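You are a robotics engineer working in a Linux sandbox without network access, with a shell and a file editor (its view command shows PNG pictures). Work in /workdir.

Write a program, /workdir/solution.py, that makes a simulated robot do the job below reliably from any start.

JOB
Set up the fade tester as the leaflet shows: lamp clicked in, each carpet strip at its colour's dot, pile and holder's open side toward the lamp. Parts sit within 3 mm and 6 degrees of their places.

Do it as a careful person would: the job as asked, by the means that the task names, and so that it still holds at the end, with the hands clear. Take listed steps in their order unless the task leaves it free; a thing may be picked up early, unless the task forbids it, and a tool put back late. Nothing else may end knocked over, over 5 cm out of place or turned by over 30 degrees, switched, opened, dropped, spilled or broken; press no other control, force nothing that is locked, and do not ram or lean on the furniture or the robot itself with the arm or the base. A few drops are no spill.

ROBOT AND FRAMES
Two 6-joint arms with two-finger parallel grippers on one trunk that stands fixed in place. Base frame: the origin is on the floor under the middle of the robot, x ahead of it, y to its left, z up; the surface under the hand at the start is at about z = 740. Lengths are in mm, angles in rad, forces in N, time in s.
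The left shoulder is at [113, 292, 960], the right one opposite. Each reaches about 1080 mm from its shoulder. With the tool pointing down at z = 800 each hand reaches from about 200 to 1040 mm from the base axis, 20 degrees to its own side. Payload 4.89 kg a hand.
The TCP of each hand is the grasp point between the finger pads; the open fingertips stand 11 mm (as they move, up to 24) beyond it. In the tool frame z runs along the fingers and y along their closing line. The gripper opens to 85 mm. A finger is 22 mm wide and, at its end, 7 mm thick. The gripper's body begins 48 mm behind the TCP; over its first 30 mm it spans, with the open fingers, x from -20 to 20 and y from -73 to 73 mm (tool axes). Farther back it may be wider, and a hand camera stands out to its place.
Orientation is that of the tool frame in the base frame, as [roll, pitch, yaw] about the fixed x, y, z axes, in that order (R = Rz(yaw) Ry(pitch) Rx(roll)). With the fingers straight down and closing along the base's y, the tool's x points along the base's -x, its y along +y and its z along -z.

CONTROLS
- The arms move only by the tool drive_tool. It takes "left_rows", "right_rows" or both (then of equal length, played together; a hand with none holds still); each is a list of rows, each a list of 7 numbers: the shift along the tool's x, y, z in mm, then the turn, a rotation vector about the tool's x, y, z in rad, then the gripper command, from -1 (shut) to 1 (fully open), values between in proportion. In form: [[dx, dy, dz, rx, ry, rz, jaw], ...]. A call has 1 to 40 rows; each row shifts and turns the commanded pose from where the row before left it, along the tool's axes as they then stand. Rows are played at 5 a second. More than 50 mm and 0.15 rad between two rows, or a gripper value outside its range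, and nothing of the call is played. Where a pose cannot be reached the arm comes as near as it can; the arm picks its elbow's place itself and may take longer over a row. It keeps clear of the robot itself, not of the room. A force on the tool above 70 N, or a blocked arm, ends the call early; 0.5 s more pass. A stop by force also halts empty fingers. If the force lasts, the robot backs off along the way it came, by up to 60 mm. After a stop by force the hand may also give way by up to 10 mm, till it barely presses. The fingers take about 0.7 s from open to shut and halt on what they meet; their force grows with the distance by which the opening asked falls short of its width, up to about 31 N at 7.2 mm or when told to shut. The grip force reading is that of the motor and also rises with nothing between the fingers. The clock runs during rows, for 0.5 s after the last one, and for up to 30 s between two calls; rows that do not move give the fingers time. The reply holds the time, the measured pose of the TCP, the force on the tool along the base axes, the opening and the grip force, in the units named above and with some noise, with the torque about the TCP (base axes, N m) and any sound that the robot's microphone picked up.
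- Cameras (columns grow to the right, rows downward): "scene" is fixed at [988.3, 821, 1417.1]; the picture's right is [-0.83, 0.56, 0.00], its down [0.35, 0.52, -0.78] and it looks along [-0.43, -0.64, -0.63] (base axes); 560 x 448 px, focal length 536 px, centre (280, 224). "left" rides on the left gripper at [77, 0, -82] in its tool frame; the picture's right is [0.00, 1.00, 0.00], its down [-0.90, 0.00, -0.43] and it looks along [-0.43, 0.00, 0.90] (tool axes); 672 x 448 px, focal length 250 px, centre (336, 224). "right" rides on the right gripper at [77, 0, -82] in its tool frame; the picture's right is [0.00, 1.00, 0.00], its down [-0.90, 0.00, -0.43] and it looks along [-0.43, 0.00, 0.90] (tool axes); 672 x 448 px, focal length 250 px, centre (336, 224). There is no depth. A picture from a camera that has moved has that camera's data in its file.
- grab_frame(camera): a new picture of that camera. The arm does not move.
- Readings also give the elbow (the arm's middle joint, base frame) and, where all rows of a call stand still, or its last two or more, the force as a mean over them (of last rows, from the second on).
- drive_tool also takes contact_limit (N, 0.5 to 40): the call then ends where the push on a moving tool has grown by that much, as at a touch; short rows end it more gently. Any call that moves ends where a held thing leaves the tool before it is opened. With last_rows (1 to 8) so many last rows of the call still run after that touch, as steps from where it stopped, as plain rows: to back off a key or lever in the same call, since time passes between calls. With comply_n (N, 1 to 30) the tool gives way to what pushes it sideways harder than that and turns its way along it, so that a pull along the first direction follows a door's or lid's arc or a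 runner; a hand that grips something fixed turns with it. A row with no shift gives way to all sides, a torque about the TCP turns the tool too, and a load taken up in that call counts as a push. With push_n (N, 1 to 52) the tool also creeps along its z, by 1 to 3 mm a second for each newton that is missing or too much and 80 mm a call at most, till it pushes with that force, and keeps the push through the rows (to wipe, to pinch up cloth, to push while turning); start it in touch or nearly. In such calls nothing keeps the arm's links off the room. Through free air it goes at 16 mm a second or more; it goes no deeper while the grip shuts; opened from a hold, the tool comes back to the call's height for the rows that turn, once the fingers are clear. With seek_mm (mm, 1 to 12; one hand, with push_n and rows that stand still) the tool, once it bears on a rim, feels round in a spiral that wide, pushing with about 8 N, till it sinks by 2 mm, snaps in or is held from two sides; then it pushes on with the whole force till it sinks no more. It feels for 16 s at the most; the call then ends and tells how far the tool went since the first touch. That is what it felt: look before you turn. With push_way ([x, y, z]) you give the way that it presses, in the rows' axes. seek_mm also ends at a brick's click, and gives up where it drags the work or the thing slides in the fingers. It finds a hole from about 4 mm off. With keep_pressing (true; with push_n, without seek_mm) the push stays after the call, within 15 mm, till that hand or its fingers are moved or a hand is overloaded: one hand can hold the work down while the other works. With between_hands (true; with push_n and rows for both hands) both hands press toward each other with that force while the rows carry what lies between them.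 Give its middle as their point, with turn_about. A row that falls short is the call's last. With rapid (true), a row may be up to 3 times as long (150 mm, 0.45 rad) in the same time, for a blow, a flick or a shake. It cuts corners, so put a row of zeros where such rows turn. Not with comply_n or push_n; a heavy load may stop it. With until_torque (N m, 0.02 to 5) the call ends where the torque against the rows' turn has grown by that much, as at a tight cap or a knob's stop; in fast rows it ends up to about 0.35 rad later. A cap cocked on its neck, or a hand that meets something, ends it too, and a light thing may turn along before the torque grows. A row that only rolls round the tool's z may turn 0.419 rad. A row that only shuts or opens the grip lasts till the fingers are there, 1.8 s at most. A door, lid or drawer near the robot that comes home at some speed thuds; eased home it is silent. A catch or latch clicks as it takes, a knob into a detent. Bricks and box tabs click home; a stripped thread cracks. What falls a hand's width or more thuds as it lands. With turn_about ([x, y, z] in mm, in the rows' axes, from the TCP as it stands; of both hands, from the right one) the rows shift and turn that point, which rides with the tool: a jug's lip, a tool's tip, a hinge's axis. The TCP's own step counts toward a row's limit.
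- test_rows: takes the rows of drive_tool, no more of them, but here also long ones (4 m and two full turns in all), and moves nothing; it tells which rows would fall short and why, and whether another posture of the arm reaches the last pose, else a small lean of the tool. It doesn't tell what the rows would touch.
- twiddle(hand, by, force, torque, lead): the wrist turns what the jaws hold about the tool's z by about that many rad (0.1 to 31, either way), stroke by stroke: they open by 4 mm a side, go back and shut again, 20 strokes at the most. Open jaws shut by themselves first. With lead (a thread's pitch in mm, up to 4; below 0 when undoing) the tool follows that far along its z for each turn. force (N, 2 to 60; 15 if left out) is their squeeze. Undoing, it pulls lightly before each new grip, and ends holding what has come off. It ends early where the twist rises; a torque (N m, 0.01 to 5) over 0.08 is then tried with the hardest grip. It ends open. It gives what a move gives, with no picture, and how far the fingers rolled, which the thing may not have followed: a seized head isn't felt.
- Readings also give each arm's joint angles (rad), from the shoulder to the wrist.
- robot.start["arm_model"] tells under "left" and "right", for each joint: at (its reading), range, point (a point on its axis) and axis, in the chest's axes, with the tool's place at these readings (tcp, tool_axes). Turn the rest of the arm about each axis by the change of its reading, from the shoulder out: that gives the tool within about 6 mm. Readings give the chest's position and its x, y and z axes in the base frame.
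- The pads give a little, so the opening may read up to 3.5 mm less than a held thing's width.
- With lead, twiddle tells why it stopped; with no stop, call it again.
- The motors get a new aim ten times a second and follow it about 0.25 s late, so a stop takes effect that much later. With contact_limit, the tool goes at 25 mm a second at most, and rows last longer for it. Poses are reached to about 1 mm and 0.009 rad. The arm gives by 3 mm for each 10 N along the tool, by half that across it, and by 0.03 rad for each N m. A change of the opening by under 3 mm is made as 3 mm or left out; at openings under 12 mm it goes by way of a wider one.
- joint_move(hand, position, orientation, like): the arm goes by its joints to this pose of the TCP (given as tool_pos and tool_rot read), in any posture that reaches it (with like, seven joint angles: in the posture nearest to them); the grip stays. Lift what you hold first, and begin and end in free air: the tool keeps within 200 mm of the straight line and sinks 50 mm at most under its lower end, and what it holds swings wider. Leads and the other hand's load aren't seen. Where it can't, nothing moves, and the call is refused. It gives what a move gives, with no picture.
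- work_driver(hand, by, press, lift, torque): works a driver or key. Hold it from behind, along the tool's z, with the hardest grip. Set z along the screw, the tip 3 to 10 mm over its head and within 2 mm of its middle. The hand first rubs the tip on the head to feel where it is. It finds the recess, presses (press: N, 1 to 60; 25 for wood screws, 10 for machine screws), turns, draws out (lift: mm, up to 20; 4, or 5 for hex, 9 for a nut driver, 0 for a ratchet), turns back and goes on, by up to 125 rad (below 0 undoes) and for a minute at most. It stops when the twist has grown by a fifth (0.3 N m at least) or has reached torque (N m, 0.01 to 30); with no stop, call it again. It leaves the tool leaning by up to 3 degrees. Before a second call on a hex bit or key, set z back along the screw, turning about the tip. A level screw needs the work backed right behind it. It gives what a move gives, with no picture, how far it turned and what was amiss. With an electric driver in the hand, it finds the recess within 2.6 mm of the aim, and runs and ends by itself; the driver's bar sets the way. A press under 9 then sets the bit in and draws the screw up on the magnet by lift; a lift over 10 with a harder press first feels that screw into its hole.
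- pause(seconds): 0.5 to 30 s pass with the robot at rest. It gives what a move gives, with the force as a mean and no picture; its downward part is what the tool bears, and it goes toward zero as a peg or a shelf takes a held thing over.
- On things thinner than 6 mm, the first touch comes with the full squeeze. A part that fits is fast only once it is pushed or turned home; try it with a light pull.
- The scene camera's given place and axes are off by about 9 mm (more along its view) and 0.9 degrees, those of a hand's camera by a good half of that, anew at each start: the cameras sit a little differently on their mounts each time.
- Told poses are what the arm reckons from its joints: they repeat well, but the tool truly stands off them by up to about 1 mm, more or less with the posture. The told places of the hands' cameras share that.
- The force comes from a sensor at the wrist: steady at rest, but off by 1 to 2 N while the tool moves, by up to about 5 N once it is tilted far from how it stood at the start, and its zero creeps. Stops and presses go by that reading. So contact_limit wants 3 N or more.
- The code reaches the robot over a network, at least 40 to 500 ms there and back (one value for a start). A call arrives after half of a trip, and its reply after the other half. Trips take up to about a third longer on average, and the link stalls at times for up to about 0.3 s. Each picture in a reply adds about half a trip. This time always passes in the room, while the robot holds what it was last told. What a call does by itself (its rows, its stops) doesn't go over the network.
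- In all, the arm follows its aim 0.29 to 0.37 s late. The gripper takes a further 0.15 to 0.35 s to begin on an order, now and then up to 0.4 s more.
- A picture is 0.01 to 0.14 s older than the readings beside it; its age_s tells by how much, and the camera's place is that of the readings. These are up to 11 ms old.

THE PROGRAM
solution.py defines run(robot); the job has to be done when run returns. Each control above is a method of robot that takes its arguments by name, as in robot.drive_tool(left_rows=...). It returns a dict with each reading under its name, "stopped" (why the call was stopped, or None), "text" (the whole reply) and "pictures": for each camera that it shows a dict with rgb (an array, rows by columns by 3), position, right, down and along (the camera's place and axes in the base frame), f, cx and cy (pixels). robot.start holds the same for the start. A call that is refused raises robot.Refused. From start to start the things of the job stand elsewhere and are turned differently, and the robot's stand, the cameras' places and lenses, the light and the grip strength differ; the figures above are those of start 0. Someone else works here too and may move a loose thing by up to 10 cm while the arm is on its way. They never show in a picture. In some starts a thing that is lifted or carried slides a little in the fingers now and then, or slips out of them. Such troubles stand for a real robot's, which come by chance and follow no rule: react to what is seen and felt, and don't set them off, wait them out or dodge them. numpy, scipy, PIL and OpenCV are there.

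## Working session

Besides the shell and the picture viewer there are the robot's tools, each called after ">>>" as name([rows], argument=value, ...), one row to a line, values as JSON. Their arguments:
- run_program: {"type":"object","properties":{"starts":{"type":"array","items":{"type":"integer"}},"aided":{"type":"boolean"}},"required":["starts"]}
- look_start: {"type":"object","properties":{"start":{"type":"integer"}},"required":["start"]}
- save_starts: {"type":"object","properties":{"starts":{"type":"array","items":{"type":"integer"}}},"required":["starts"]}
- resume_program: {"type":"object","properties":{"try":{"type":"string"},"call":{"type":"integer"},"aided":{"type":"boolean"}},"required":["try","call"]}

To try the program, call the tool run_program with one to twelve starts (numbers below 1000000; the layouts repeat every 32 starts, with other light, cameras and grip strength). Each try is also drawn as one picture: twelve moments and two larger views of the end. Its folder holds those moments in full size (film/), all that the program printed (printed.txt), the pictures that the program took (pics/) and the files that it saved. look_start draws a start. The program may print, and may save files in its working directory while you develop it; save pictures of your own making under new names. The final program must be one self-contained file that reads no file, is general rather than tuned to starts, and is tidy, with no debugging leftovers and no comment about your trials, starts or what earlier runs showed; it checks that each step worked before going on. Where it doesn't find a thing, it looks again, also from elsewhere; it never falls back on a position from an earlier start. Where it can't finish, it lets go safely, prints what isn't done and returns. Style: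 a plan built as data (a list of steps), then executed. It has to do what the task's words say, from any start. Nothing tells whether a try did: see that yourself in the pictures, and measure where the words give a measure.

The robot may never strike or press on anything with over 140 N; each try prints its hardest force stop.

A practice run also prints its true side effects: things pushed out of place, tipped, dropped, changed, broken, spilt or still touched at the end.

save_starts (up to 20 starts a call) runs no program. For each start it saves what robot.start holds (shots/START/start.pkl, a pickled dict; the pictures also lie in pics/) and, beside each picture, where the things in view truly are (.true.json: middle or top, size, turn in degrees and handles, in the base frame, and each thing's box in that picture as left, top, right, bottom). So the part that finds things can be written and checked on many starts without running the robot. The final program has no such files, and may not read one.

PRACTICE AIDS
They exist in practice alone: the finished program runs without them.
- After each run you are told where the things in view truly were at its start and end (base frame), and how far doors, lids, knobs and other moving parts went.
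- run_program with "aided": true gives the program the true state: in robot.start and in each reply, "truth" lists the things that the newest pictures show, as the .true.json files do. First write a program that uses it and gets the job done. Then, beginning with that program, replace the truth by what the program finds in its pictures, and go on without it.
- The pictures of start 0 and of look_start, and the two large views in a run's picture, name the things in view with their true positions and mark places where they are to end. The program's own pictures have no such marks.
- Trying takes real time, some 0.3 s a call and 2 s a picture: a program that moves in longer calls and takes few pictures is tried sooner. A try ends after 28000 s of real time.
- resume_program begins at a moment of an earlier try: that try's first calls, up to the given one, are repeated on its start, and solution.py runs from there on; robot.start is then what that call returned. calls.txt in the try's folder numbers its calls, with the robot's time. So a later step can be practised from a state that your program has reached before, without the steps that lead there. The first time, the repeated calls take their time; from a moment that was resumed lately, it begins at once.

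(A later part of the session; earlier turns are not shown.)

```bash
cd /workdir && cat src/a_geom.py src/b_parts.py
```

```text
"""Set up the fade tester.

The hand cameras are calibrated on the tester, and all things are found by fitting their edges to
pictures. PLAN lists the steps in the leaflet's order. Each takes a part, measures how it sits in
the fingers, feels it into its seat and checks it there; a part that has strayed is searched for.
"""

import contextlib
import copy
import functools
import itertools
import math
from collections import Counter, namedtuple

import cv2
import numpy as np
from scipy.optimize import linear_sum_assignment
from scipy.spatial import Delaunay
from scipy.spatial.transform import Rotation

# ---------------------------------------------------------------- frames

TABLE = 740.0
UP = np.array([0.0, 0.0, 1.0])
HANDS = ("left", "right")


def frame(pos=(0, 0, 0), rot=None):
    """A 4 x 4 pose."""
    pose = np.eye(4)
    pose[:3, 3] = pos
    if rot is not None:
        pose[:3, :3] = rot
    return pose


def spin(vector):
    return cv2.Rodrigues(np.asarray(vector, float))[0]


def spin_of(rot):
    return Rotation.from_matrix(rot).as_rotvec()


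def nudge(six):
    """The pose made of a shift and a rotation vector."""
    return frame(six[:3], spin(six[3:]))


def standing(x, y, yaw=0.0, z=TABLE):
    return frame((x, y, z), spin((0, 0, yaw)))


def turned(x=0.0, y=0.0, z=0.0):
    return frame(rot=spin((x, y, z)))


def inverse(pose):
    return np.linalg.inv(pose)


def carry(pose, points):
    return np.asarray(points, float) @ pose[:3, :3].T + pose[:3, 3]


def shifted(pose, by):
    return frame(pose[:3, 3] + by, pose[:3, :3])


def yaw_of(pose):
    return math.atan2(pose[1, 0], pose[0, 0])


def wrap(angle):
    return (angle + math.pi) % (2 * math.pi) - math.pi


def unit(vector):
    return vector / np.maximum(np.linalg.norm(vector, axis=-1, keepdims=True), 1e-9)


def cross(a, b):
    return np.array([a[1] * b[2] - a[2] * b[1], a[2] * b[0] - a[0] * b[2], a[0] * b[1] - a[1] * b[0]])


def heading(angle):
    return np.array([math.cos(angle), math.sin(angle), 0.0])


def yaws(whole, step):
    return np.radians(np.arange(0, whole, step))


def apart(a, b):
    """Level distance between two poses."""
    return float(np.linalg.norm(a[:2, 3] - b[:2, 3]))


# ---------------------------------------------------------------- shapes

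class Shape:
    """Solids and the edges that a camera can see on them, in the thing's own frame."""

    def __init__(self, step=2.5, sheer=False):
        self.step, self.sheer = step, sheer
        self.points = np.zeros((0, 3))
        self.tangents = np.zeros((0, 3))
        self.flanks, self.boxes, self.drums = [], [], []

    def add(self, points, tangents):
        self.points = np.vstack([self.points, points])
        self.tangents = np.vstack([self.tangents, np.broadcast_to(tangents, points.shape)])
        return self

    def _shares(self, length):
        count = max(2, int(length / self.step + 0.37))
        return ((np.arange(count) + 0.7) / (count + 0.4))[:, None]

    def line(self, a, b):
        a, b = np.array(a, float), np.array(b, float)
        return self.add(a + self._shares(np.linalg.norm(b - a)) * (b - a), unit(b - a))

    def loop(self, corners, z):
        for a, b in zip(corners, [*corners[1:], corners[0]]):
            self.line((*a, z), (*b, z))
        return self

    def posts(self, corners, z0, z1):
        for corner in corners:
            self.line((*corner, z0), (*corner, z1))
        return self

    def circle(self, radius, z, centre=(0, 0)):
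        count = max(12, int(2 * math.pi * radius / self.step + 0.37))
        angle = np.arange(count) * 2 * math.pi / count
        out = np.column_stack([np.cos(angle), np.sin(angle), 0 * angle])
        return self.add(radius * out + (*centre, z), np.cross(UP, out))

    def flank(self, radius, z0, z1):
        """The two outlines of a cylinder, which depend on where it is seen from."""
        self.flanks.append((radius, z0 + self._shares(z1 - z0) * (z1 - z0)))
        return self

    def box(self, low, high):
        self.boxes.append((np.minimum(low, high).astype(float), np.maximum(low, high).astype(float)))
        return self

    def drum(self, radius, z0, z1):
        self.drums.append((radius, z0, z1))
        return self

    def edges(self, eye):
        """The points and tangents of the edges that the shape itself does not hide from an eye."""
        points, tangents = [self.points], [self.tangents]
        towards, far = math.atan2(eye[1], eye[0]), math.hypot(eye[0], eye[1])
        for radius, heights in self.flanks:
            half = math.acos(min(1.0, radius / max(far, 1e-6)))
            for side in (-half, half):
                points.append(radius * heading(towards + side) + heights * UP)
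                tangents.append(np.tile(UP, (len(heights), 1)))
        points, tangents = np.vstack(points), np.vstack(tangents)
        keep = self.sheer | ~self.hides(eye, points, -0.15)
        return points[keep], tangents[keep]

    def hides(self, eye, points, grow):
        """Which of the points lie behind one of the solids."""
        ray = points - eye
        ray = np.where(np.abs(ray) < 1e-9, 1e-9, ray)
        hidden = np.zeros(len(points), bool)
        for low, high in self.boxes:
            a, b = (low - grow - eye) / ray, (high + grow - eye) / ray
            enter, leave = np.minimum(a, b).max(1), np.maximum(a, b).min(1)
            hidden |= (enter < leave) & (enter < 1) & (leave > 0)
        for radius, z0, z1 in self.drums:
            square = (ray[:, :2] ** 2).sum(1)
            middle = -(ray[:, :2] @ eye[:2]) / square
            spread = middle ** 2 - (eye[:2] @ eye[:2] - (radius + grow) ** 2) / square
            half = np.sqrt(np.maximum(spread, 0))
            a, b = (z0 - grow - eye[2]) / ray[:, 2], (z1 + grow - eye[2]) / ray[:, 2]
            enter = np.maximum(middle - half, np.minimum(a, b))
            leave = np.minimum(middle + half, np.maximum(a, b))
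            hidden |= (enter < leave) & (enter < 1) & (leave > 0)
        return hidden


def rectangle(half_x, half_y, x=0.0, y=0.0):
    return [(x - half_x, y - half_y), (x + half_x, y - half_y),
            (x + half_x, y + half_y), (x - half_x, y + half_y)]


def fingertip(gap):
    """How far the fingertips stand beyond the TCP at an opening."""
    return math.sqrt(57.5 ** 2 - (gap / 2 - 5.7) ** 2) - 33.0


def gripper_shape(gap):
    """The gripper in the tool frame, as it blocks the view."""
    shape, tip, half = Shape(), fingertip(gap), gap / 2
    shape.box((-21, -40, -140), (21, 40, -46)).box((-33, -33, -140), (33, 33, -66))
    for side in (-1, 1):
        shape.box((-11, side * half, tip - 38), (11, side * (half + 8), tip))
        shape.box((-14, side * half, tip - 60), (14, side * (half + 18), tip - 28))
        shape.box((-20, side * (half / 2 - 4), -80), (20, side * (half + 12), -42))
        shape.box((-20, side * (0.8 * half + 5), -42), (20, side * (half + 12), tip - 40))
        shape.box((-14, side * half, -80), (14, side * (half + 34), tip - 44))
    return shape


# ---------------------------------------------------------------- the tester and its parts
# A part's frame has its origin in the middle of its foot and z up. On the tester its x points
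# away from the lamp, so a holder's open side and a strip's pile face along -x.

DECK = TABLE + 43.7
SLOT_RADIUS, DOT_RADIUS = 64.05, 88.45
HUES = {"red": 3.0, "blue": 230.0, "green": 100.0, "yellow": 42.0}
RACK_PLACES = (-87, -29, 29, 87)
LEAFLET_SLOPE = math.radians(60.2)


def tester_shape():
    shape = Shape(3.1).circle(99.6, 0)
    for quarter in range(4):
        out = heading(quarter * math.pi / 2)
        middle, across = SLOT_RADIUS * out, np.cross(UP, out)
        shape.circle(9.5, 0.2, DOT_RADIUS * out[:2])
        for half_x, half_y in ((12.6, 26.6), (9.8, 23.85)):
            corners = [(middle + x * out + y * across)[:2] for x, y in rectangle(half_x, half_y)]
            shape.loop(corners, 12).loop(corners, 0)
        for side in (-1, 1):
            far = middle + side * (12.6 * out + 26.6 * across) + 12 * UP
            shape.box(middle + side * (9.8 * out - 26.6 * across), far)
            shape.box(middle + side * (23.85 * across - 12.6 * out), far)
    shape.circle(9.7, 22.3).circle(5.2, 22.3).circle(9.7, 9).flank(9.7, 9, 21).drum(9.7, 0, 22.3)
    shape.circle(18.45, 0).flank(18.45, 0, 6).drum(18.45, 0, 6).drum(15.5, 0, 9)
    return shape.drum(103, TABLE - DECK, -2)


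def leaflet_shape():
    """The card in its own plane: x along its foot, y up its slope."""
    shape = Shape(12).loop(rectangle(209.5, 153, y=153), 0).line((0, 5, 0), (0, 276, 0))
    for y in (5, 99, 187, 276):
        shape.line((-201, y, 0), (201, y, 0))
    for x, start in ((-201, 5), (201, 5), (-100.5, 99), (100.5, 99)):
        shape.line((x, start, 0), (x, 276, 0))
    return shape.box((-209.5, 0, -3), (209.5, 306, 0))


def lamp_shape():
    shape = Shape(1.6).circle(6.3, 103).circle(7.5, 88).flank(7.5, 88, 102).flank(6.5, 27, 88)
    shape.circle(7.5, 27).flank(7.5, 13, 27).circle(7.5, 12).flank(4.5, 0, 12).circle(4.5, 0)
    return shape.drum(7.5, 88, 102).drum(6.3, 12, 103).drum(7.5, 12, 27).drum(4.5, 0, 12)


def rack_shape():
    shape = Shape(3).loop(rectangle(110, 37), 8).loop(rectangle(110, 37), 0).box((-110, -37, 0), (110, 37, 8))
    for x in RACK_PLACES:
        shape.loop(rectangle(9.45, 23.45, x), 29.2).loop(rectangle(6.8, 20.8, x), 29.2)
        shape.box((x - 9.45, -23.45, 0), (x + 9.45, 23.45, 29.2))
    return shape


def sleeve_shape(outer, inner, height):
    shape = Shape(2.2, sheer=True).circle(outer, height).circle(inner, height).circle(outer, 0)
    return shape.flank(outer, 0, height).drum(outer, 0, height)


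def lid_shape():
    shape = Shape(2.0).circle(8.8, 31.7).flank(9.85, 18.7, 30.7).circle(9.85, 18.7)
    shape.circle(23.9, 18.7).circle(26.1, 16.6).circle(25.9, 0).flank(26, 0, 16)
    return shape.drum(9.85, 0, 30.7).drum(25.9, 0, 16.6)


def holder_shape():
    half = [(9, 23), (-9, 23), (-9, 15.5), (-6.55, 15.5), (-6.55, 20.55), (6.55, 20.55)]
    shape = Shape(2.0).loop(half + [(x, -y) for x, y in half[::-1]], 66)
    shape.loop(rectangle(9, 23), 0).posts(rectangle(9, 23), 0, 66)
    shape.posts([(-9, 15.5), (-9, -15.5)], 14, 66).line((-9, -15.5, 14), (-9, 15.5, 14))
    shape.box((-9, -23, 0), (9, 23, 14)).box((6.55, -23, 0), (9, 23, 66))
    for side in (-1, 1):
        shape.box((-9, side * 23, 0), (9, side * 20.55, 66))
        shape.box((-9, side * 23, 0), (-6.55, side * 15.5, 66))
    return shape


def strip_shape():
    backing, pile = rectangle(1.45, 19.45, 4.05), [(2.6, -18.3), (-4.45, -18.3), (-4.45, 18.3), (2.6, 18.3)]
    shape = Shape(2.0).loop(backing, 95).loop(backing, 0).posts(backing, 0, 95).posts(pile[1:3], 0.8, 94.2)
    for a, b in zip(pile, pile[1:]):
        shape.line((*a, 94.2), (*b, 94.2)).line((*a, 0.8), (*b, 0.8))
    return shape.box((2.6, -19.45, 0), (5.5, 19.45, 95)).box((-4.45, -18.3, 0.8), (2.6, 18.3, 94.2))


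def hood_shape():
    corners = rectangle(8.95, 22.95)
    shape = Shape(2.0).loop(corners, 28.8).loop(corners, 25.6).loop(corners, 0).posts(corners, 0, 28.8)
    return shape.loop(rectangle(6.5, 20.5), 0).box((-8.95, -22.95, 0), (8.95, 22.95, 28.8))


# Solids are upright prisms with rounded corners: (half x, half y, rounding, bottom, top).

def tester_solids(pose):
    slots = [(pose @ turned(z=k * math.pi / 2) @ frame((SLOT_RADIUS, 0, 0)), 12.6, 26.6, 0, 0, 12) for k in range(4)]
    return [(pose, 0, 0, 104, -60, 0), (pose, 0, 0, 18.5, 0, 9), (pose, 0, 0, 9.7, 0, 22.3), *slots]


def rack_solids(pose):
    return [(pose, 110, 37, 0, 0, 8)] + [(pose @ frame((x, 0, 0)), 9.5, 23.5, 0, 0, 29) for x in RACK_PLACES]


def stand_solids(pose):
    return [(pose, 0, 0, 40, 0, 8), (pose, 0, 0, 10, 0, 20)]


def leaflet_solids(pose):
    return [(pose @ frame((0, 153, 0)), 212, 156, 0, -25, 2)]


def wall_solids(leaflet, tester):
    """The wall that the leaflet stands before, more or less askew. It runs along a diagonal of the tester."""
    askew = np.clip(wrap(4 * (yaw_of(leaflet) - yaw_of(tester)) - math.pi) / 4, -0.3, 0.3)
    return [(standing(*leaflet[:2, 3], yaw_of(leaflet) - askew) @ frame((0, 330, 0)), 2000, 100, 0, -100, 2000)]


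TRUNK = [(frame(), 170, 540, 0, 0, 800), (frame(), 0, 0, 25, 0, 1700)]


class Kind:
    """What is known of a sort of part.

    hold: how far below its top the fingers pinch it; gates: heights over the deck at which its
    foot has to enter something; seat: where its foot ends; turns: in how many turns about its z it
    is alike (0 if round); sure: the evidence that it takes to believe in it; foot: its height over
    the table where it is kept; reversible: whether it is alike at both ends.
    """

    def __init__(self, name, shape, solids, hold, gates, seat, turns, sure, foot=0.0, reversible=False):
        self.name, self.shape, self.solids = name, shape, solids
        self.hold, self.gates, self.seat, self.turns = hold, gates, seat, turns
        self.sure, self.foot, self.reversible, self.round = sure, foot, reversible, turns == 0
        self.height = max(solid[4] for solid in solids)
        self.centre = self.height / 2 * UP
        hull = Shape(12)
        for half_x, half_y, radius, bottom, top in solids:
            for z in np.linspace(bottom, top, 2 + int((top - bottom) // 30)):
                if radius:
                    hull.circle(radius, z)
                else:
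                    corners = rectangle(half_x, half_y)
                    hull.loop(corners, z).add(np.array([(*corner, z) for corner in corners]), UP)
        self.hull = hull.points

    def flip(self, x=0, y=0, z=0):
        """Half turns about the part's middle."""
        return frame(self.centre) @ turned(*(math.pi * np.array([x, y, z]))) @ frame(-self.centre)

    def mistakes(self, upright):
        """The flips that leave the outline much as it is, yet matter."""
        flips = [self.flip(z=1)] * (self.turns == 1)
        if not (self.reversible or upright):
            flips += [self.flip(y=1)] + [self.flip(x=1)] * (self.turns == 1)
        return flips

    def alike(self, pose):
        """The poses in which a part stands just as it does in pose."""
        if self.round and abs(pose[2, 2]) < 0.97:
            pose = pose @ turned(z=math.atan2(pose[2, 1], pose[2, 0]))
        count = self.turns or 16
        ends = [pose] + [pose @ self.flip(x=1)] * self.reversible
        return [end @ turned(z=2 * math.pi * k / count) for end in ends for k in range(count) if end[2, 2] > -0.9
                or not self.reversible]

    def resting(self, up, yaw, floor=TABLE):
        """The pose over the origin in which the part's direction up points up."""
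        axis = cross(up, UP)
        axis = unit(axis) if np.linalg.norm(axis) > 1e-6 else np.array([1.0, 0.0, 0.0])
        pose = turned(z=yaw) @ turned(*(axis * math.acos(np.clip(up[2], -1, 1)))) @ frame(-self.centre)
        return shifted(pose, (floor - self.lowest(pose)) * UP)

    def sides(self):
        """The directions that point up when the part lies on a side."""
        return [heading(k * math.pi / 2) for k in {0: (0,), 1: (0, 2, 1, 3), 2: (0, 1)}[self.turns]]

    def lowest(self, pose):
        return float(carry(pose, self.hull)[:, 2].min())


LAMP = Kind("lamp tube", lamp_shape(), [(0, 0, 4.5, 0, 12), (0, 0, 7.5, 12, 103)],
            hold=10, gates=(22.3,), seat=10.8, turns=0, sure=0.22, foot=8)
AMBER = Kind("amber sleeve", sleeve_shape(13.4, 10.5, 110), [(0, 0, 13.5, 0, 110)],
             hold=16, gates=(114, 22.3), seat=9.3, turns=0, sure=0.24, reversible=True)
CLEAR = Kind("clear sleeve", sleeve_shape(22, 19.2, 125), [(0, 0, 22, 0, 125)],
             hold=16, gates=(119.3, 9), seat=0.0, turns=0, sure=0.19, reversible=True)
LID = Kind("lamp lid", lid_shape(), [(0, 0, 26, 0, 18.7), (0, 0, 9.85, 18.7, 32)],
           hold=1.5, gates=(125,), seat=115.0, turns=0, sure=0.3)
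HOLDER = Kind("holder", holder_shape(), [(9, 23, 0, 0, 66)],
              hold=9, gates=(12,), seat=-0.7, turns=1, sure=0.2)
STRIP = Kind("strip", strip_shape(), [(5.5, 19.5, 0, 0, 95)],
             hold=12, gates=(65.3,), seat=14.5, turns=1, sure=0.22, foot=8, reversible=True)
HOOD = Kind("hood", hood_shape(), [(9, 23, 0, 0, 28.8)],
            hold=10, gates=(109.5,), seat=84.2, turns=2, sure=0.34)
TESTER, LEAFLET, RACK = tester_shape(), leaflet_shape(), rack_shape()


class Part:
    """One of the things to be fitted.

    While it is lost, pose tells where it was last, and hunches where it may be. strayed: it has
    been lost at some time; confirmed: it was taken for lost, but found just where it had been.
    """

    def __init__(self, kind, pose, colour=None, lost=False):
        self.kind, self.pose, self.colour, self.lost = kind, pose, colour, lost
        self.seated, self.slot, self.hunches = False, None, []
        self.strayed = self.confirmed = False

    @property
    def name(self):
        return f"{self.colour} {self.kind.name}" if self.colour else self.kind.name

    @property
    def middle(self):
        return carry(self.pose, self.kind.centre)

    @property
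    def solids(self):
        return [(self.pose, *solid) for solid in self.kind.solids]

    @property
    def hunch(self):
        return max(self.hunches, key=lambda entry: entry[0], default=(0, None, None))

    def lose(self):
        self.lost = self.strayed = True
        self.seated, self.slot, self.hunches = False, None, []
```

```bash
cd /workdir && cat src/c_vision.py src/d_search.py
```

```text
# ---------------------------------------------------------------- fitting shapes to pictures

def edge_field(image, floor):
    """Per pixel, the doubled direction of the edge there, near 1 in size on a clear edge."""
    gx, gy = (cv2.Sobel(image, cv2.CV_32F, *order, scale=0.125) for order in ((1, 0), (0, 1)))
    mean = np.full((1, 3), 1 / 3, np.float32)
    xx, yy, xy = (cv2.transform(product, mean) for product in (gx * gx, gy * gy, gx * gy))
    scale = cv2.dilate(xx + yy, np.ones((3, 3), np.uint8)) + floor ** 2
    return np.dstack([(xx - yy) / scale, 2 * xy / scale])


def sample(image, pixels, how=cv2.INTER_LINEAR):
    """The image at a two-dimensional array of pixel places."""
    return cv2.remap(image, pixels.astype(np.float32), None, how, borderMode=cv2.BORDER_REPLICATE)


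class View:
    """One picture. mounts holds, for each camera, how it truly sits against what is told."""

    def __init__(self, name, picture, mounts, tool=None, gap=None):
        self.name, self.mounts = name, mounts
        axes = np.column_stack([picture["right"], picture["down"], picture["along"]])
        self.told = frame(picture["position"], Rotation.from_matrix(axes).as_matrix())
        self.focal = picture["f"]
        self.centre = np.array([picture["cx"], picture["cy"]]) - 0.5
        self.image = cv2.GaussianBlur(np.asarray(picture["rgb"], np.float32), (0, 0), 0.65)
        self.size = np.array(self.image.shape[1::-1])
        grain = np.median(np.linalg.norm(np.diff(self.image, axis=1), axis=2)) / math.sqrt(3)
        self.floor = max(1.5, 2.5 * float(grain))
        self.field = cv2.GaussianBlur(edge_field(self.image, self.floor), (0, 0), 0.6)
        self.mask = np.ones(self.image.shape[:2], np.float32)
        self.gripper = [] if tool is None else [(gripper_shape(gap + 3.5), tool)]

    def correct(self, shift):
        self.told = shifted(self.told, shift)

    @property
    def camera(self):
        return self.told @ self.mounts[self.name]

    def project(self, points, pose=None, camera=None):
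        """Pixels of points that are given in the frame pose."""
        to_camera = inverse(self.camera if camera is None else camera)
        seen = carry(to_camera if pose is None else to_camera @ pose, points)
        return seen[..., :2] / np.maximum(seen[..., 2:], 1.0) * self.focal + self.centre

    def shows(self, points, blockers=(), camera=None):
        """Which points are inside the picture and hidden by none of the (shape, pose) blockers."""
        camera = self.camera if camera is None else camera
        pixels = self.project(points, camera=camera)
        shown = ((pixels > 3) & (pixels < self.size - 4)).all(1)
        for shape, pose in self.gripper + list(blockers):
            if shown.any():
                back = inverse(pose)
                shown[shown] = ~shape.hides(carry(back, camera[:3, 3]), carry(back, points[shown]), 0.8)
        return shown

    def edges(self, shape, pose, blockers=(), camera=None):
        """The visible edge points of a shape: in its frame, with tangents, pixels and normals."""
        camera = self.camera if camera is None else camera
        points, tangents = shape.edges(carry(inverse(pose), camera[:3, 3]))
        keep = self.shows(carry(pose, points), blockers, camera)
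        points, tangents = points[keep], tangents[keep]
        pixels = self.project(points, pose, camera)
        run = self.project(points + tangents, pose, camera) - pixels
        keep = np.linalg.norm(run, axis=1) > 0.15
        return points[keep], tangents[keep], pixels[keep], unit(run[keep])[:, ::-1] * (1, -1)

    def support(self, pixels, normals):
        """How well edges of the picture lie under the given ones, from -1 to 1."""
        field = sample(self.field, pixels)
        x, y = normals[..., 0], normals[..., 1]
        return field[..., 0] * (x * x - y * y) + field[..., 1] * 2 * x * y

    def nearest_edges(self, pixels, normals, reach):
        """Along each normal, the way to the likeliest edge, and how far to trust it."""
        steps = np.arange(-reach - 1.5, reach + 1.51, 0.5)
        line = pixels[:, None] + steps[:, None] * normals[:, None]
        aside = (normals[:, ::-1] * (1.2, -1.2))[:, None]
        profile = sum(sample(self.image, line + k * aside, cv2.INTER_CUBIC) for k in (-1, 0, 1)) / 3
        slope = np.linalg.norm(profile[:, 2:] - profile[:, :-2], axis=2) / math.sqrt(3)
        before, here, after, steps = slope[:, :-2], slope[:, 1:-1], slope[:, 2:], steps[2:-2]
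        merit = ((here >= before) & (here > after)) * np.sqrt(here) * np.exp(-(steps / reach) ** 2)
        best = np.arange(len(pixels)), merit.argmax(1)
        bend = np.minimum(before[best] - 2 * here[best] + after[best], -1e-6)
        way = steps[best[1]] + np.clip(0.25 * (before[best] - after[best]) / bend, -0.5, 0.5)
        return way, (merit[best] > 0) * here[best] ** 2 / (here[best] ** 2 + (2 * self.floor) ** 2)

    def without(self, things):
        """This picture with the edges of some known (shape, pose) things left out."""
        view = copy.copy(self)
        view.mask = self.mask.copy()
        for index, (shape, pose) in enumerate(things):
            points, tangents, _, _ = self.edges(shape, pose, things[:index] + things[index + 1:])
            ends = [self.project(points + share * shape.step * tangents, pose) for share in (-0.5, 0.5)]
            cv2.polylines(view.mask, np.rint(16 * np.stack(ends, 1)).astype(np.int32), False, 0, 2, shift=4)
        view.field = self.field * view.mask[..., None]
        return view

    def colours(self, points, blockers=()):
        points = points[self.shows(points, blockers)]
        return sample(self.image, self.project(points)[None])[0] if len(points) else np.zeros((0, 3))


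def adjust(views, shape, place, spread, reaches, blockers=()):
    """The numbers x, about spread in size, for which a shape's edges best meet the pictures.

    place(x, view) gives the pose of the shape and that of the camera.
    """
    spread = np.asarray(spread, float)
    x = np.zeros(len(spread))
    for reach in reaches:
        slopes, misses, trusts = [], [], []
        for view in views:
            pose, camera = place(x, view)
            points, _, pixels, normals = view.edges(shape, pose, blockers, camera)
            if len(points) < 8:
                continue
            way, trust = view.nearest_edges(pixels, normals, reach)
            moved = [view.project(points, *place(x + 1e-3 * step, view)) for step in np.diag(spread)]
            slopes.append(1e3 * ((np.array(moved) - pixels) * normals).sum(2).T)
            misses.append(way)
            trusts.append(trust)
        if not slopes:
            break
        slope, miss, trust = np.vstack(slopes), np.concatenate(misses), np.concatenate(trusts)
        step = np.zeros(len(x))
        for _ in range(5):
            weight = trust / (1 + ((miss - slope @ step) / (0.4 * reach)) ** 2) ** 2
            step = np.linalg.solve(slope.T @ (slope * weight[:, None]) + np.eye(len(x)),
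                                   slope.T @ (weight * miss) - x / spread)
        x = x + step * spread
    return x


def refine(views, shape, pose, spread, blockers=(), about=None, reaches=(3, 2, 1.5, 1.5)):
    """A pose fitted to the pictures.

    spread gives the likely shifts and turns, in the frame about or else in the shape's own.
    """
    about = pose if about is None else about
    local = inverse(about) @ pose

    def place(x, view):
        return about @ nudge(x) @ local, view.camera
    return about @ nudge(adjust(views, shape, place, np.maximum(spread, 1e-4), reaches, blockers)) @ local


def evidence(views, shape, pose, blockers=()):
    """The mean support for a shape's visible edges, and their count. Edges in one line count once."""
    total, weight, count = 0.0, 10.0, 0
    for view in views:
        points, tangents, pixels, normals = view.edges(shape, pose, blockers)
        if len(pixels):
            run = view.project(points + 0.5 * shape.step * tangents, pose) - pixels
            run /= (run ** 2).sum(1, keepdims=True)
            along, across = (np.abs(pixels @ way.T - (pixels * way).sum(1)) for way in (run, normals))
            shares = 1 / ((along < 1) & (across < 0.8)).sum(1)
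            total += view.support(pixels[None], normals[None])[0] @ shares
            weight += shares.sum()
            count += len(pixels)
    return float(total / weight), count


def sweep(views, shape, pose, ranges, blockers=(), about=None, stay=0.05):
    """The best supported pose on a grid round a pose.

    ranges maps an axis (0 to 2 shifts, 3 to 5 turns) to its reach and its step; stay is the
    support that a pose at the edge of the grid must gain to win.
    """
    about = pose if about is None else about
    local = inverse(about) @ pose
    axes = [np.arange(-(reach // step), reach // step + 1) * step for reach, step in ranges.values()]
    grid = np.zeros((int(np.prod([len(axis) for axis in axes])), 6))
    grid[:, list(ranges)] = np.stack(np.meshgrid(*axes, indexing="ij"), -1).reshape(-1, len(axes))
    turns = Rotation.from_rotvec(grid[:, 3:]).as_matrix().transpose(0, 2, 1)
    total, count = np.zeros(len(grid)), 0
    for view in views:
        points, tangents, _, _ = view.edges(shape, pose, blockers)
        skip = len(points) // 150 + 1
        points, tangents = carry(local, points[::skip]), tangents[::skip] @ local[:3, :3].T
        for start in range(0, len(grid) if len(points) else 0, 4000):
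            some = slice(start, start + 4000)
            moved = points @ turns[some] + grid[some, None, :3]
            pixels = view.project(moved, about)
            run = unit(view.project(moved + tangents @ turns[some], about) - pixels)
            total[some] -= view.support(pixels, run).sum(1)
        count += len(points)
    far = np.linalg.norm(grid[:, list(ranges)] / [reach for reach, _ in ranges.values()], axis=1)
    return about @ nudge(grid[np.argmax(total / max(count, 1) - stay * far)]) @ local


# ---------------------------------------------------------------- finding things

class Plan:
    """A square map of the table, onto which pictures are laid at a chosen height."""

    def __init__(self, views, middle, reach, cell=2.0):
        self.views, self.cell = views, cell
        steps = np.arange(-reach, reach, cell)
        self.xy = np.stack(np.meshgrid(middle[0] + steps, middle[1] + steps), -1)
        self.layers = {}

    def lay(self, view, z):
        """The picture as if all in it lay at the height z, and how far each cell of it counts."""
        points = np.dstack([self.xy, np.full(self.xy.shape[:2], z)])
        coarse, pixels = points[2::5, 2::5], view.project(points)
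        shown = view.shows(coarse.reshape(-1, 3)).reshape(coarse.shape[:2]).astype(np.uint8)
        shown = cv2.resize(cv2.erode(shown, np.ones((3, 3), np.uint8)), points.shape[:2])
        return sample(view.image, pixels), shown * sample(view.mask, pixels)

    def layer(self, level):
        """For twelve directions, how well the pictures agree on an edge at a height in cells."""
        if level not in self.layers:
            total, count = 0.0, 0.7
            for view in self.views:
                image, shown = self.lay(view, level * self.cell)
                total = total + edge_field(image, view.floor) * shown[..., None]
                count = count + shown
            field = (total / count[..., None]).astype(np.float32)
            angles = np.arange(12) * math.pi / 6
            self.layers[level] = [
                (100 * cv2.blur(cv2.dilate(-field[..., 0] * math.cos(angle) - field[..., 1] * math.sin(angle),
                                           np.ones((2, 2), np.uint8)), (2, 2), anchor=(0, 0))).astype(np.int8)
                for angle in angles]
        return self.layers[level]

    def match(self, shape, pose, lowest=-math.inf):
        """How well the edges that show from above fit, were the pose moved to each cell.

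        Only edges that run about level, and higher than lowest, take part.
        """
        points, tangents = shape.edges(carry(inverse(pose), pose[:3, 3] + 600 * UP))
        points, tangents = carry(pose, points), tangents @ pose[:3, :3].T
        keep = np.flatnonzero((np.abs(tangents[:, 2]) < 0.75) & (points[:, 2] > lowest))
        keep = keep[np.linspace(0, len(keep) - 1, min(len(keep), 70)).astype(int)]
        cells = np.rint(points[keep] / self.cell).astype(int)
        ways = np.rint(np.arctan2(tangents[keep, 1], tangents[keep, 0]) * 12 / math.pi).astype(int) % 12
        size = len(self.xy)
        total = np.zeros((size, size), np.int16)
        for (x, y, level), way in zip(cells.tolist(), ways):
            total[max(0, -y):size - max(0, y), max(0, -x):size - max(0, x)] += \
                self.layer(level)[way][max(0, y):size - max(0, -y), max(0, x):size - max(0, -x)]
        return total / np.float32(100 * (len(keep) + 8))

    def likeliest(self, shape, poses, count, spacing=14, lowest=-math.inf):
        """The best few places for a shape in any of the poses, which lie over the origin."""
        best = np.full(self.xy.shape[:2], -1, np.float32)
        which = np.zeros(best.shape, int)
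        for index, pose in enumerate(poses):
            score = self.match(shape, pose, lowest)
            which[score > best] = index
            best = np.maximum(best, score)
        found = []
        for _ in range(count):
            cell = np.unravel_index(best.argmax(), best.shape)
            found.append((float(best[cell]), shifted(poses[which[cell]], (*self.xy[cell], 0))))
            best[np.linalg.norm(self.xy - self.xy[cell], axis=2) < spacing] = -1
        return found


def chroma(colours):
    return np.ptp(colours, axis=-1) / (colours.max(-1) + 25)


def hue(colours):
    """The hue of the mean of some colours, in degrees."""
    red, green, blue = np.reshape(colours, (-1, 3)).mean(0)
    return math.degrees(math.atan2(math.sqrt(3) * (green - blue), 2 * red - green - blue))


def name_hues(hues):
    """Different colour names for up to four hues."""
    misses = [[abs(wrap(math.radians(value - known))) for known in HUES.values()] for value in hues]
    return [list(HUES)[k] for k in linear_sum_assignment(np.square(misses))[1]]


def spot_tester(view, middle, reach):
    """The likeliest dark disc with a pale hub and four coloured dots: its score and pose."""
    plan = Plan([view], middle, reach + 120, 2.5)
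    image, shown = plan.lay(view, DECK)
    light = np.where(shown, np.log(image.mean(2) + 10), 4.0).astype(np.float32)
    tint = (chroma(image) * shown).astype(np.float32)
    x, y = np.meshgrid(*[np.arange(-46, 47) * plan.cell] * 2)

    def mean(values, inner, outer, centres=((0, 0),)):
        spans = [np.hypot(x - centre[0], y - centre[1]) for centre in centres]
        mask = sum((span >= inner) & (span < outer) for span in spans)
        return cv2.filter2D(values, -1, (mask / mask.sum()).astype(np.float32))

    disc = mean(light, 0, 13) - mean(light, 30, 50) + 0.7 * (mean(light, 104, 114) - mean(light, 80, 97))
    disc = 0.3 * np.minimum(disc, 1.2) - mean(tint, 30, 97)
    disc[np.abs(plan.xy - middle[:2]).max(2) > reach] = -9
    found = []
    for yaw in yaws(90, 5):
        score = disc + mean(tint, 0, 8, [DOT_RADIUS * heading(yaw + k * math.pi / 2) for k in range(4)])
        found.append((float(score.max()), standing(*plan.xy.reshape(-1, 2)[score.argmax()], yaw, DECK)))
    return max(found, key=lambda entry: entry[0])


def calibrate(views, tester, reaches):
    """Fit one camera's seat on its hand, and the tester's pose, to several pictures of it."""
    mounts, name = views[0].mounts, views[0].name
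    mount = mounts[name]

    def moved(x):
        return tester @ standing(x[6], x[7], x[8], 0)

    def place(x, view):
        return moved(x), view.told @ mount @ nudge(x[:6])
    x = adjust(views, TESTER, place, (5, 5, 10, 0.01, 0.01, 0.01, 10, 10, 0.05), reaches)
    mounts[name] = mount @ nudge(x[:6])
    return moved(x)


def first_calibration(views, middle):
    """Calibrate from nothing but a rough place of the tester. Gives its pose, or None."""
    mounts, name = views[0].mounts, views[0].name
    mounts[name] = np.eye(4)
    seen = []
    for view in views:
        pose = spot_tester(view, middle, 45)[1]
        pose = sweep([view], TESTER, pose, {0: (14, 2), 1: (14, 2), 2: (21, 3), 5: (0.04, 0.04)}, stay=0)
        pose = refine([view], TESTER, pose, (5, 5, 5, 0.02, 0.02, 0.05), reaches=(5, 4, 3, 2))
        if evidence([view], TESTER, pose)[0] > 0.3:
            seen.append((view, pose))
    if len(seen) < 2:
        return None
    rows = np.vstack([np.hstack([view.told[:3, :3], -np.eye(3)[:, :2]]) for view, _ in seen])
    wanted = np.concatenate([DECK * UP - pose[:3, 3] for _, pose in seen])
    *shift, x, y = np.linalg.lstsq(rows, wanted, rcond=None)[0]
    mounts[name] = frame(shift)
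    return calibrate(views, standing(x, y, yaw_of(seen[0][1]), DECK), (5, 4, 3, 2, 1.5))


def dot_colours(views, tester):
    """The colour name of the dot at each of the four slots."""
    hues = []
    for slot in range(4):
        dot = Shape(3).circle(4, 0, (DOT_RADIUS + 3) * heading(slot * math.pi / 2)[:2]).points
        hues.append(hue(np.vstack([view.colours(carry(tester, dot), [(TESTER, tester)]) for view in views])))
    return name_hues(hues)


def find_fixture(plan, shape, poses, spread, ranges):
    """The pose of something large that stays where it is, or None."""
    fits = [refine(plan.views, shape, sweep(plan.views, shape, pose, ranges, stay=0), spread, reaches=(5, 3, 2, 1.5))
            for _, pose in plan.likeliest(shape, poses, 3, spacing=30)]
    value, pose = max(((evidence(plan.views, shape, pose)[0], pose) for pose in fits), key=lambda entry: entry[0])
    return pose if value > 0.27 else None


def find_rack(plan):
    poses = [standing(0, 0, yaw) for yaw in yaws(180, 3)]
    return find_fixture(plan, RACK, poses, (3, 3, 0.5, 0, 0, 0.03), {0: (60, 2)})


def strip_colours(views, pose, blockers):
    """The colours that show where a strip's pile should be, and those where its backing should be."""
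    y, z = (values.ravel() for values in np.meshgrid(np.linspace(-14, 14, 6), np.linspace(8, 87, 12)))
    faces = [((-1, 0, 0), (-6, y, z)), ((0, 1, 0), (-2, 19.6, z[::6])), ((0, -1, 0), (-2, -19.6, z[::6])),
             ((0, 0, 1), (-2, y[:12], 95.5)), ((1, 0, 0), (6.5, y, z))]
    seen = []
    for normal, places in faces:
        points = carry(pose, np.column_stack(np.broadcast_arrays(*places)))
        facing = [view for view in views if unit(view.camera[:3, 3] - points.mean(0)) @ pose[:3, :3] @ normal > 0.25]
        seen.append(np.vstack([np.zeros((0, 3))] + [view.colours(points, blockers) for view in facing]))
    return np.vstack(seen[:-1]), seen[-1]


def strip_cue(views, pose, colour, blockers):
    """From -1 to 1: how well the colours suit a strip of a colour in a pose."""
    def off_backing(colours):
        tint = np.median(chroma(colours)) * heading(math.radians(hue(colours)))
        return np.clip(np.linalg.norm(tint - 0.28 * heading(math.radians(33))) / 0.12 - 1, -1, 1)

    pile, backing = strip_colours(views, pose, blockers)
    votes = [(len(backing), -off_backing(backing))] if len(backing) else []
    if len(pile):
        votes.append((len(pile), off_backing(pile) if colour in (None, name_hues([hue(pile)])[0]) else -1))
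    return sum(count * vote for count, vote in votes) / (sum(count for count, _ in votes) + 10)


def judge(views, part, pose, blockers):
    """The evidence for a part in a pose, and the count of edge points that it rests on."""
    value, count = evidence(views, part.kind.shape, pose, blockers)
    value *= min(1.0, count / (25 * len(views)))
    if part.kind is STRIP:
        value += 0.06 * (strip_cue(views, pose, part.colour, blockers) - 0.5)
    return value, count


def fit_part(views, kind, pose, blockers, free=False):
    """A part's pose refined: shifted and turned on what it rests on, or, if free, in every way."""
    spread = (4, 4, 4, 0.1, 0.1, 0.1) if free else (3, 3, 0.5, 0, 0, 0.1)
    reaches = (5, 3, 2, 1.5, 1.5) if free else (3, 2, 1.5, 1.5)
    return refine(views, kind.shape, pose, spread, blockers, frame(carry(pose, kind.centre)), reaches)


def fit_and_judge(views, part, pose, blockers, lead=0.0, upright=False, free=False):
    """Fit a part, also in the flips that it may be mistaken for. Gives the best evidence and its pose.

    lead is the evidence by which a flip has to be better.
    """
    poses = [fit_part(views, part.kind, pose, blockers, free)]
    poses += [fit_part(views, part.kind, poses[0] @ flip, blockers, free) for flip in part.kind.mistakes(upright)]
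    marks = [judge(views, part, each, blockers) for each in poses]
    chance = max(value for value, _ in marks) / 2
    best = np.argmax([(value - chance + lead * (index == 0)) * count for index, (value, count) in enumerate(marks)])
    return marks[best][0], poses[best]


def resting_guesses(plan, kind, ups, floors, count):
    """Where a part may lie with one of some directions up, the likeliest first."""
    found = []
    for up in ups:
        turns = [0.0] if kind.round and abs(up[2]) > 0.99 else yaws(360, 10 if kind.height < 80 else 7.5)
        poses = [kind.resting(up, yaw) for yaw in turns]
        found += plan.likeliest(kind.shape, [shifted(pose, floor * UP) for pose in poses for floor in floors], count)
    return [pose for _, pose in sorted(found, key=lambda entry: -entry[0])]


def slants(kind):
    """Directions spread over all the ways in which a part may lean."""
    ups = []
    for tilt in np.radians(np.arange(18, 91 if kind.reversible else 163, 18)):
        count = 1 if kind.round else round(12 * math.sin(tilt) / kind.turns)
        ups += [math.sin(tilt) * heading(2 * math.pi * k / count / max(kind.turns, 1)) + math.cos(tilt) * UP
                for k in range(count)]
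    return ups
```

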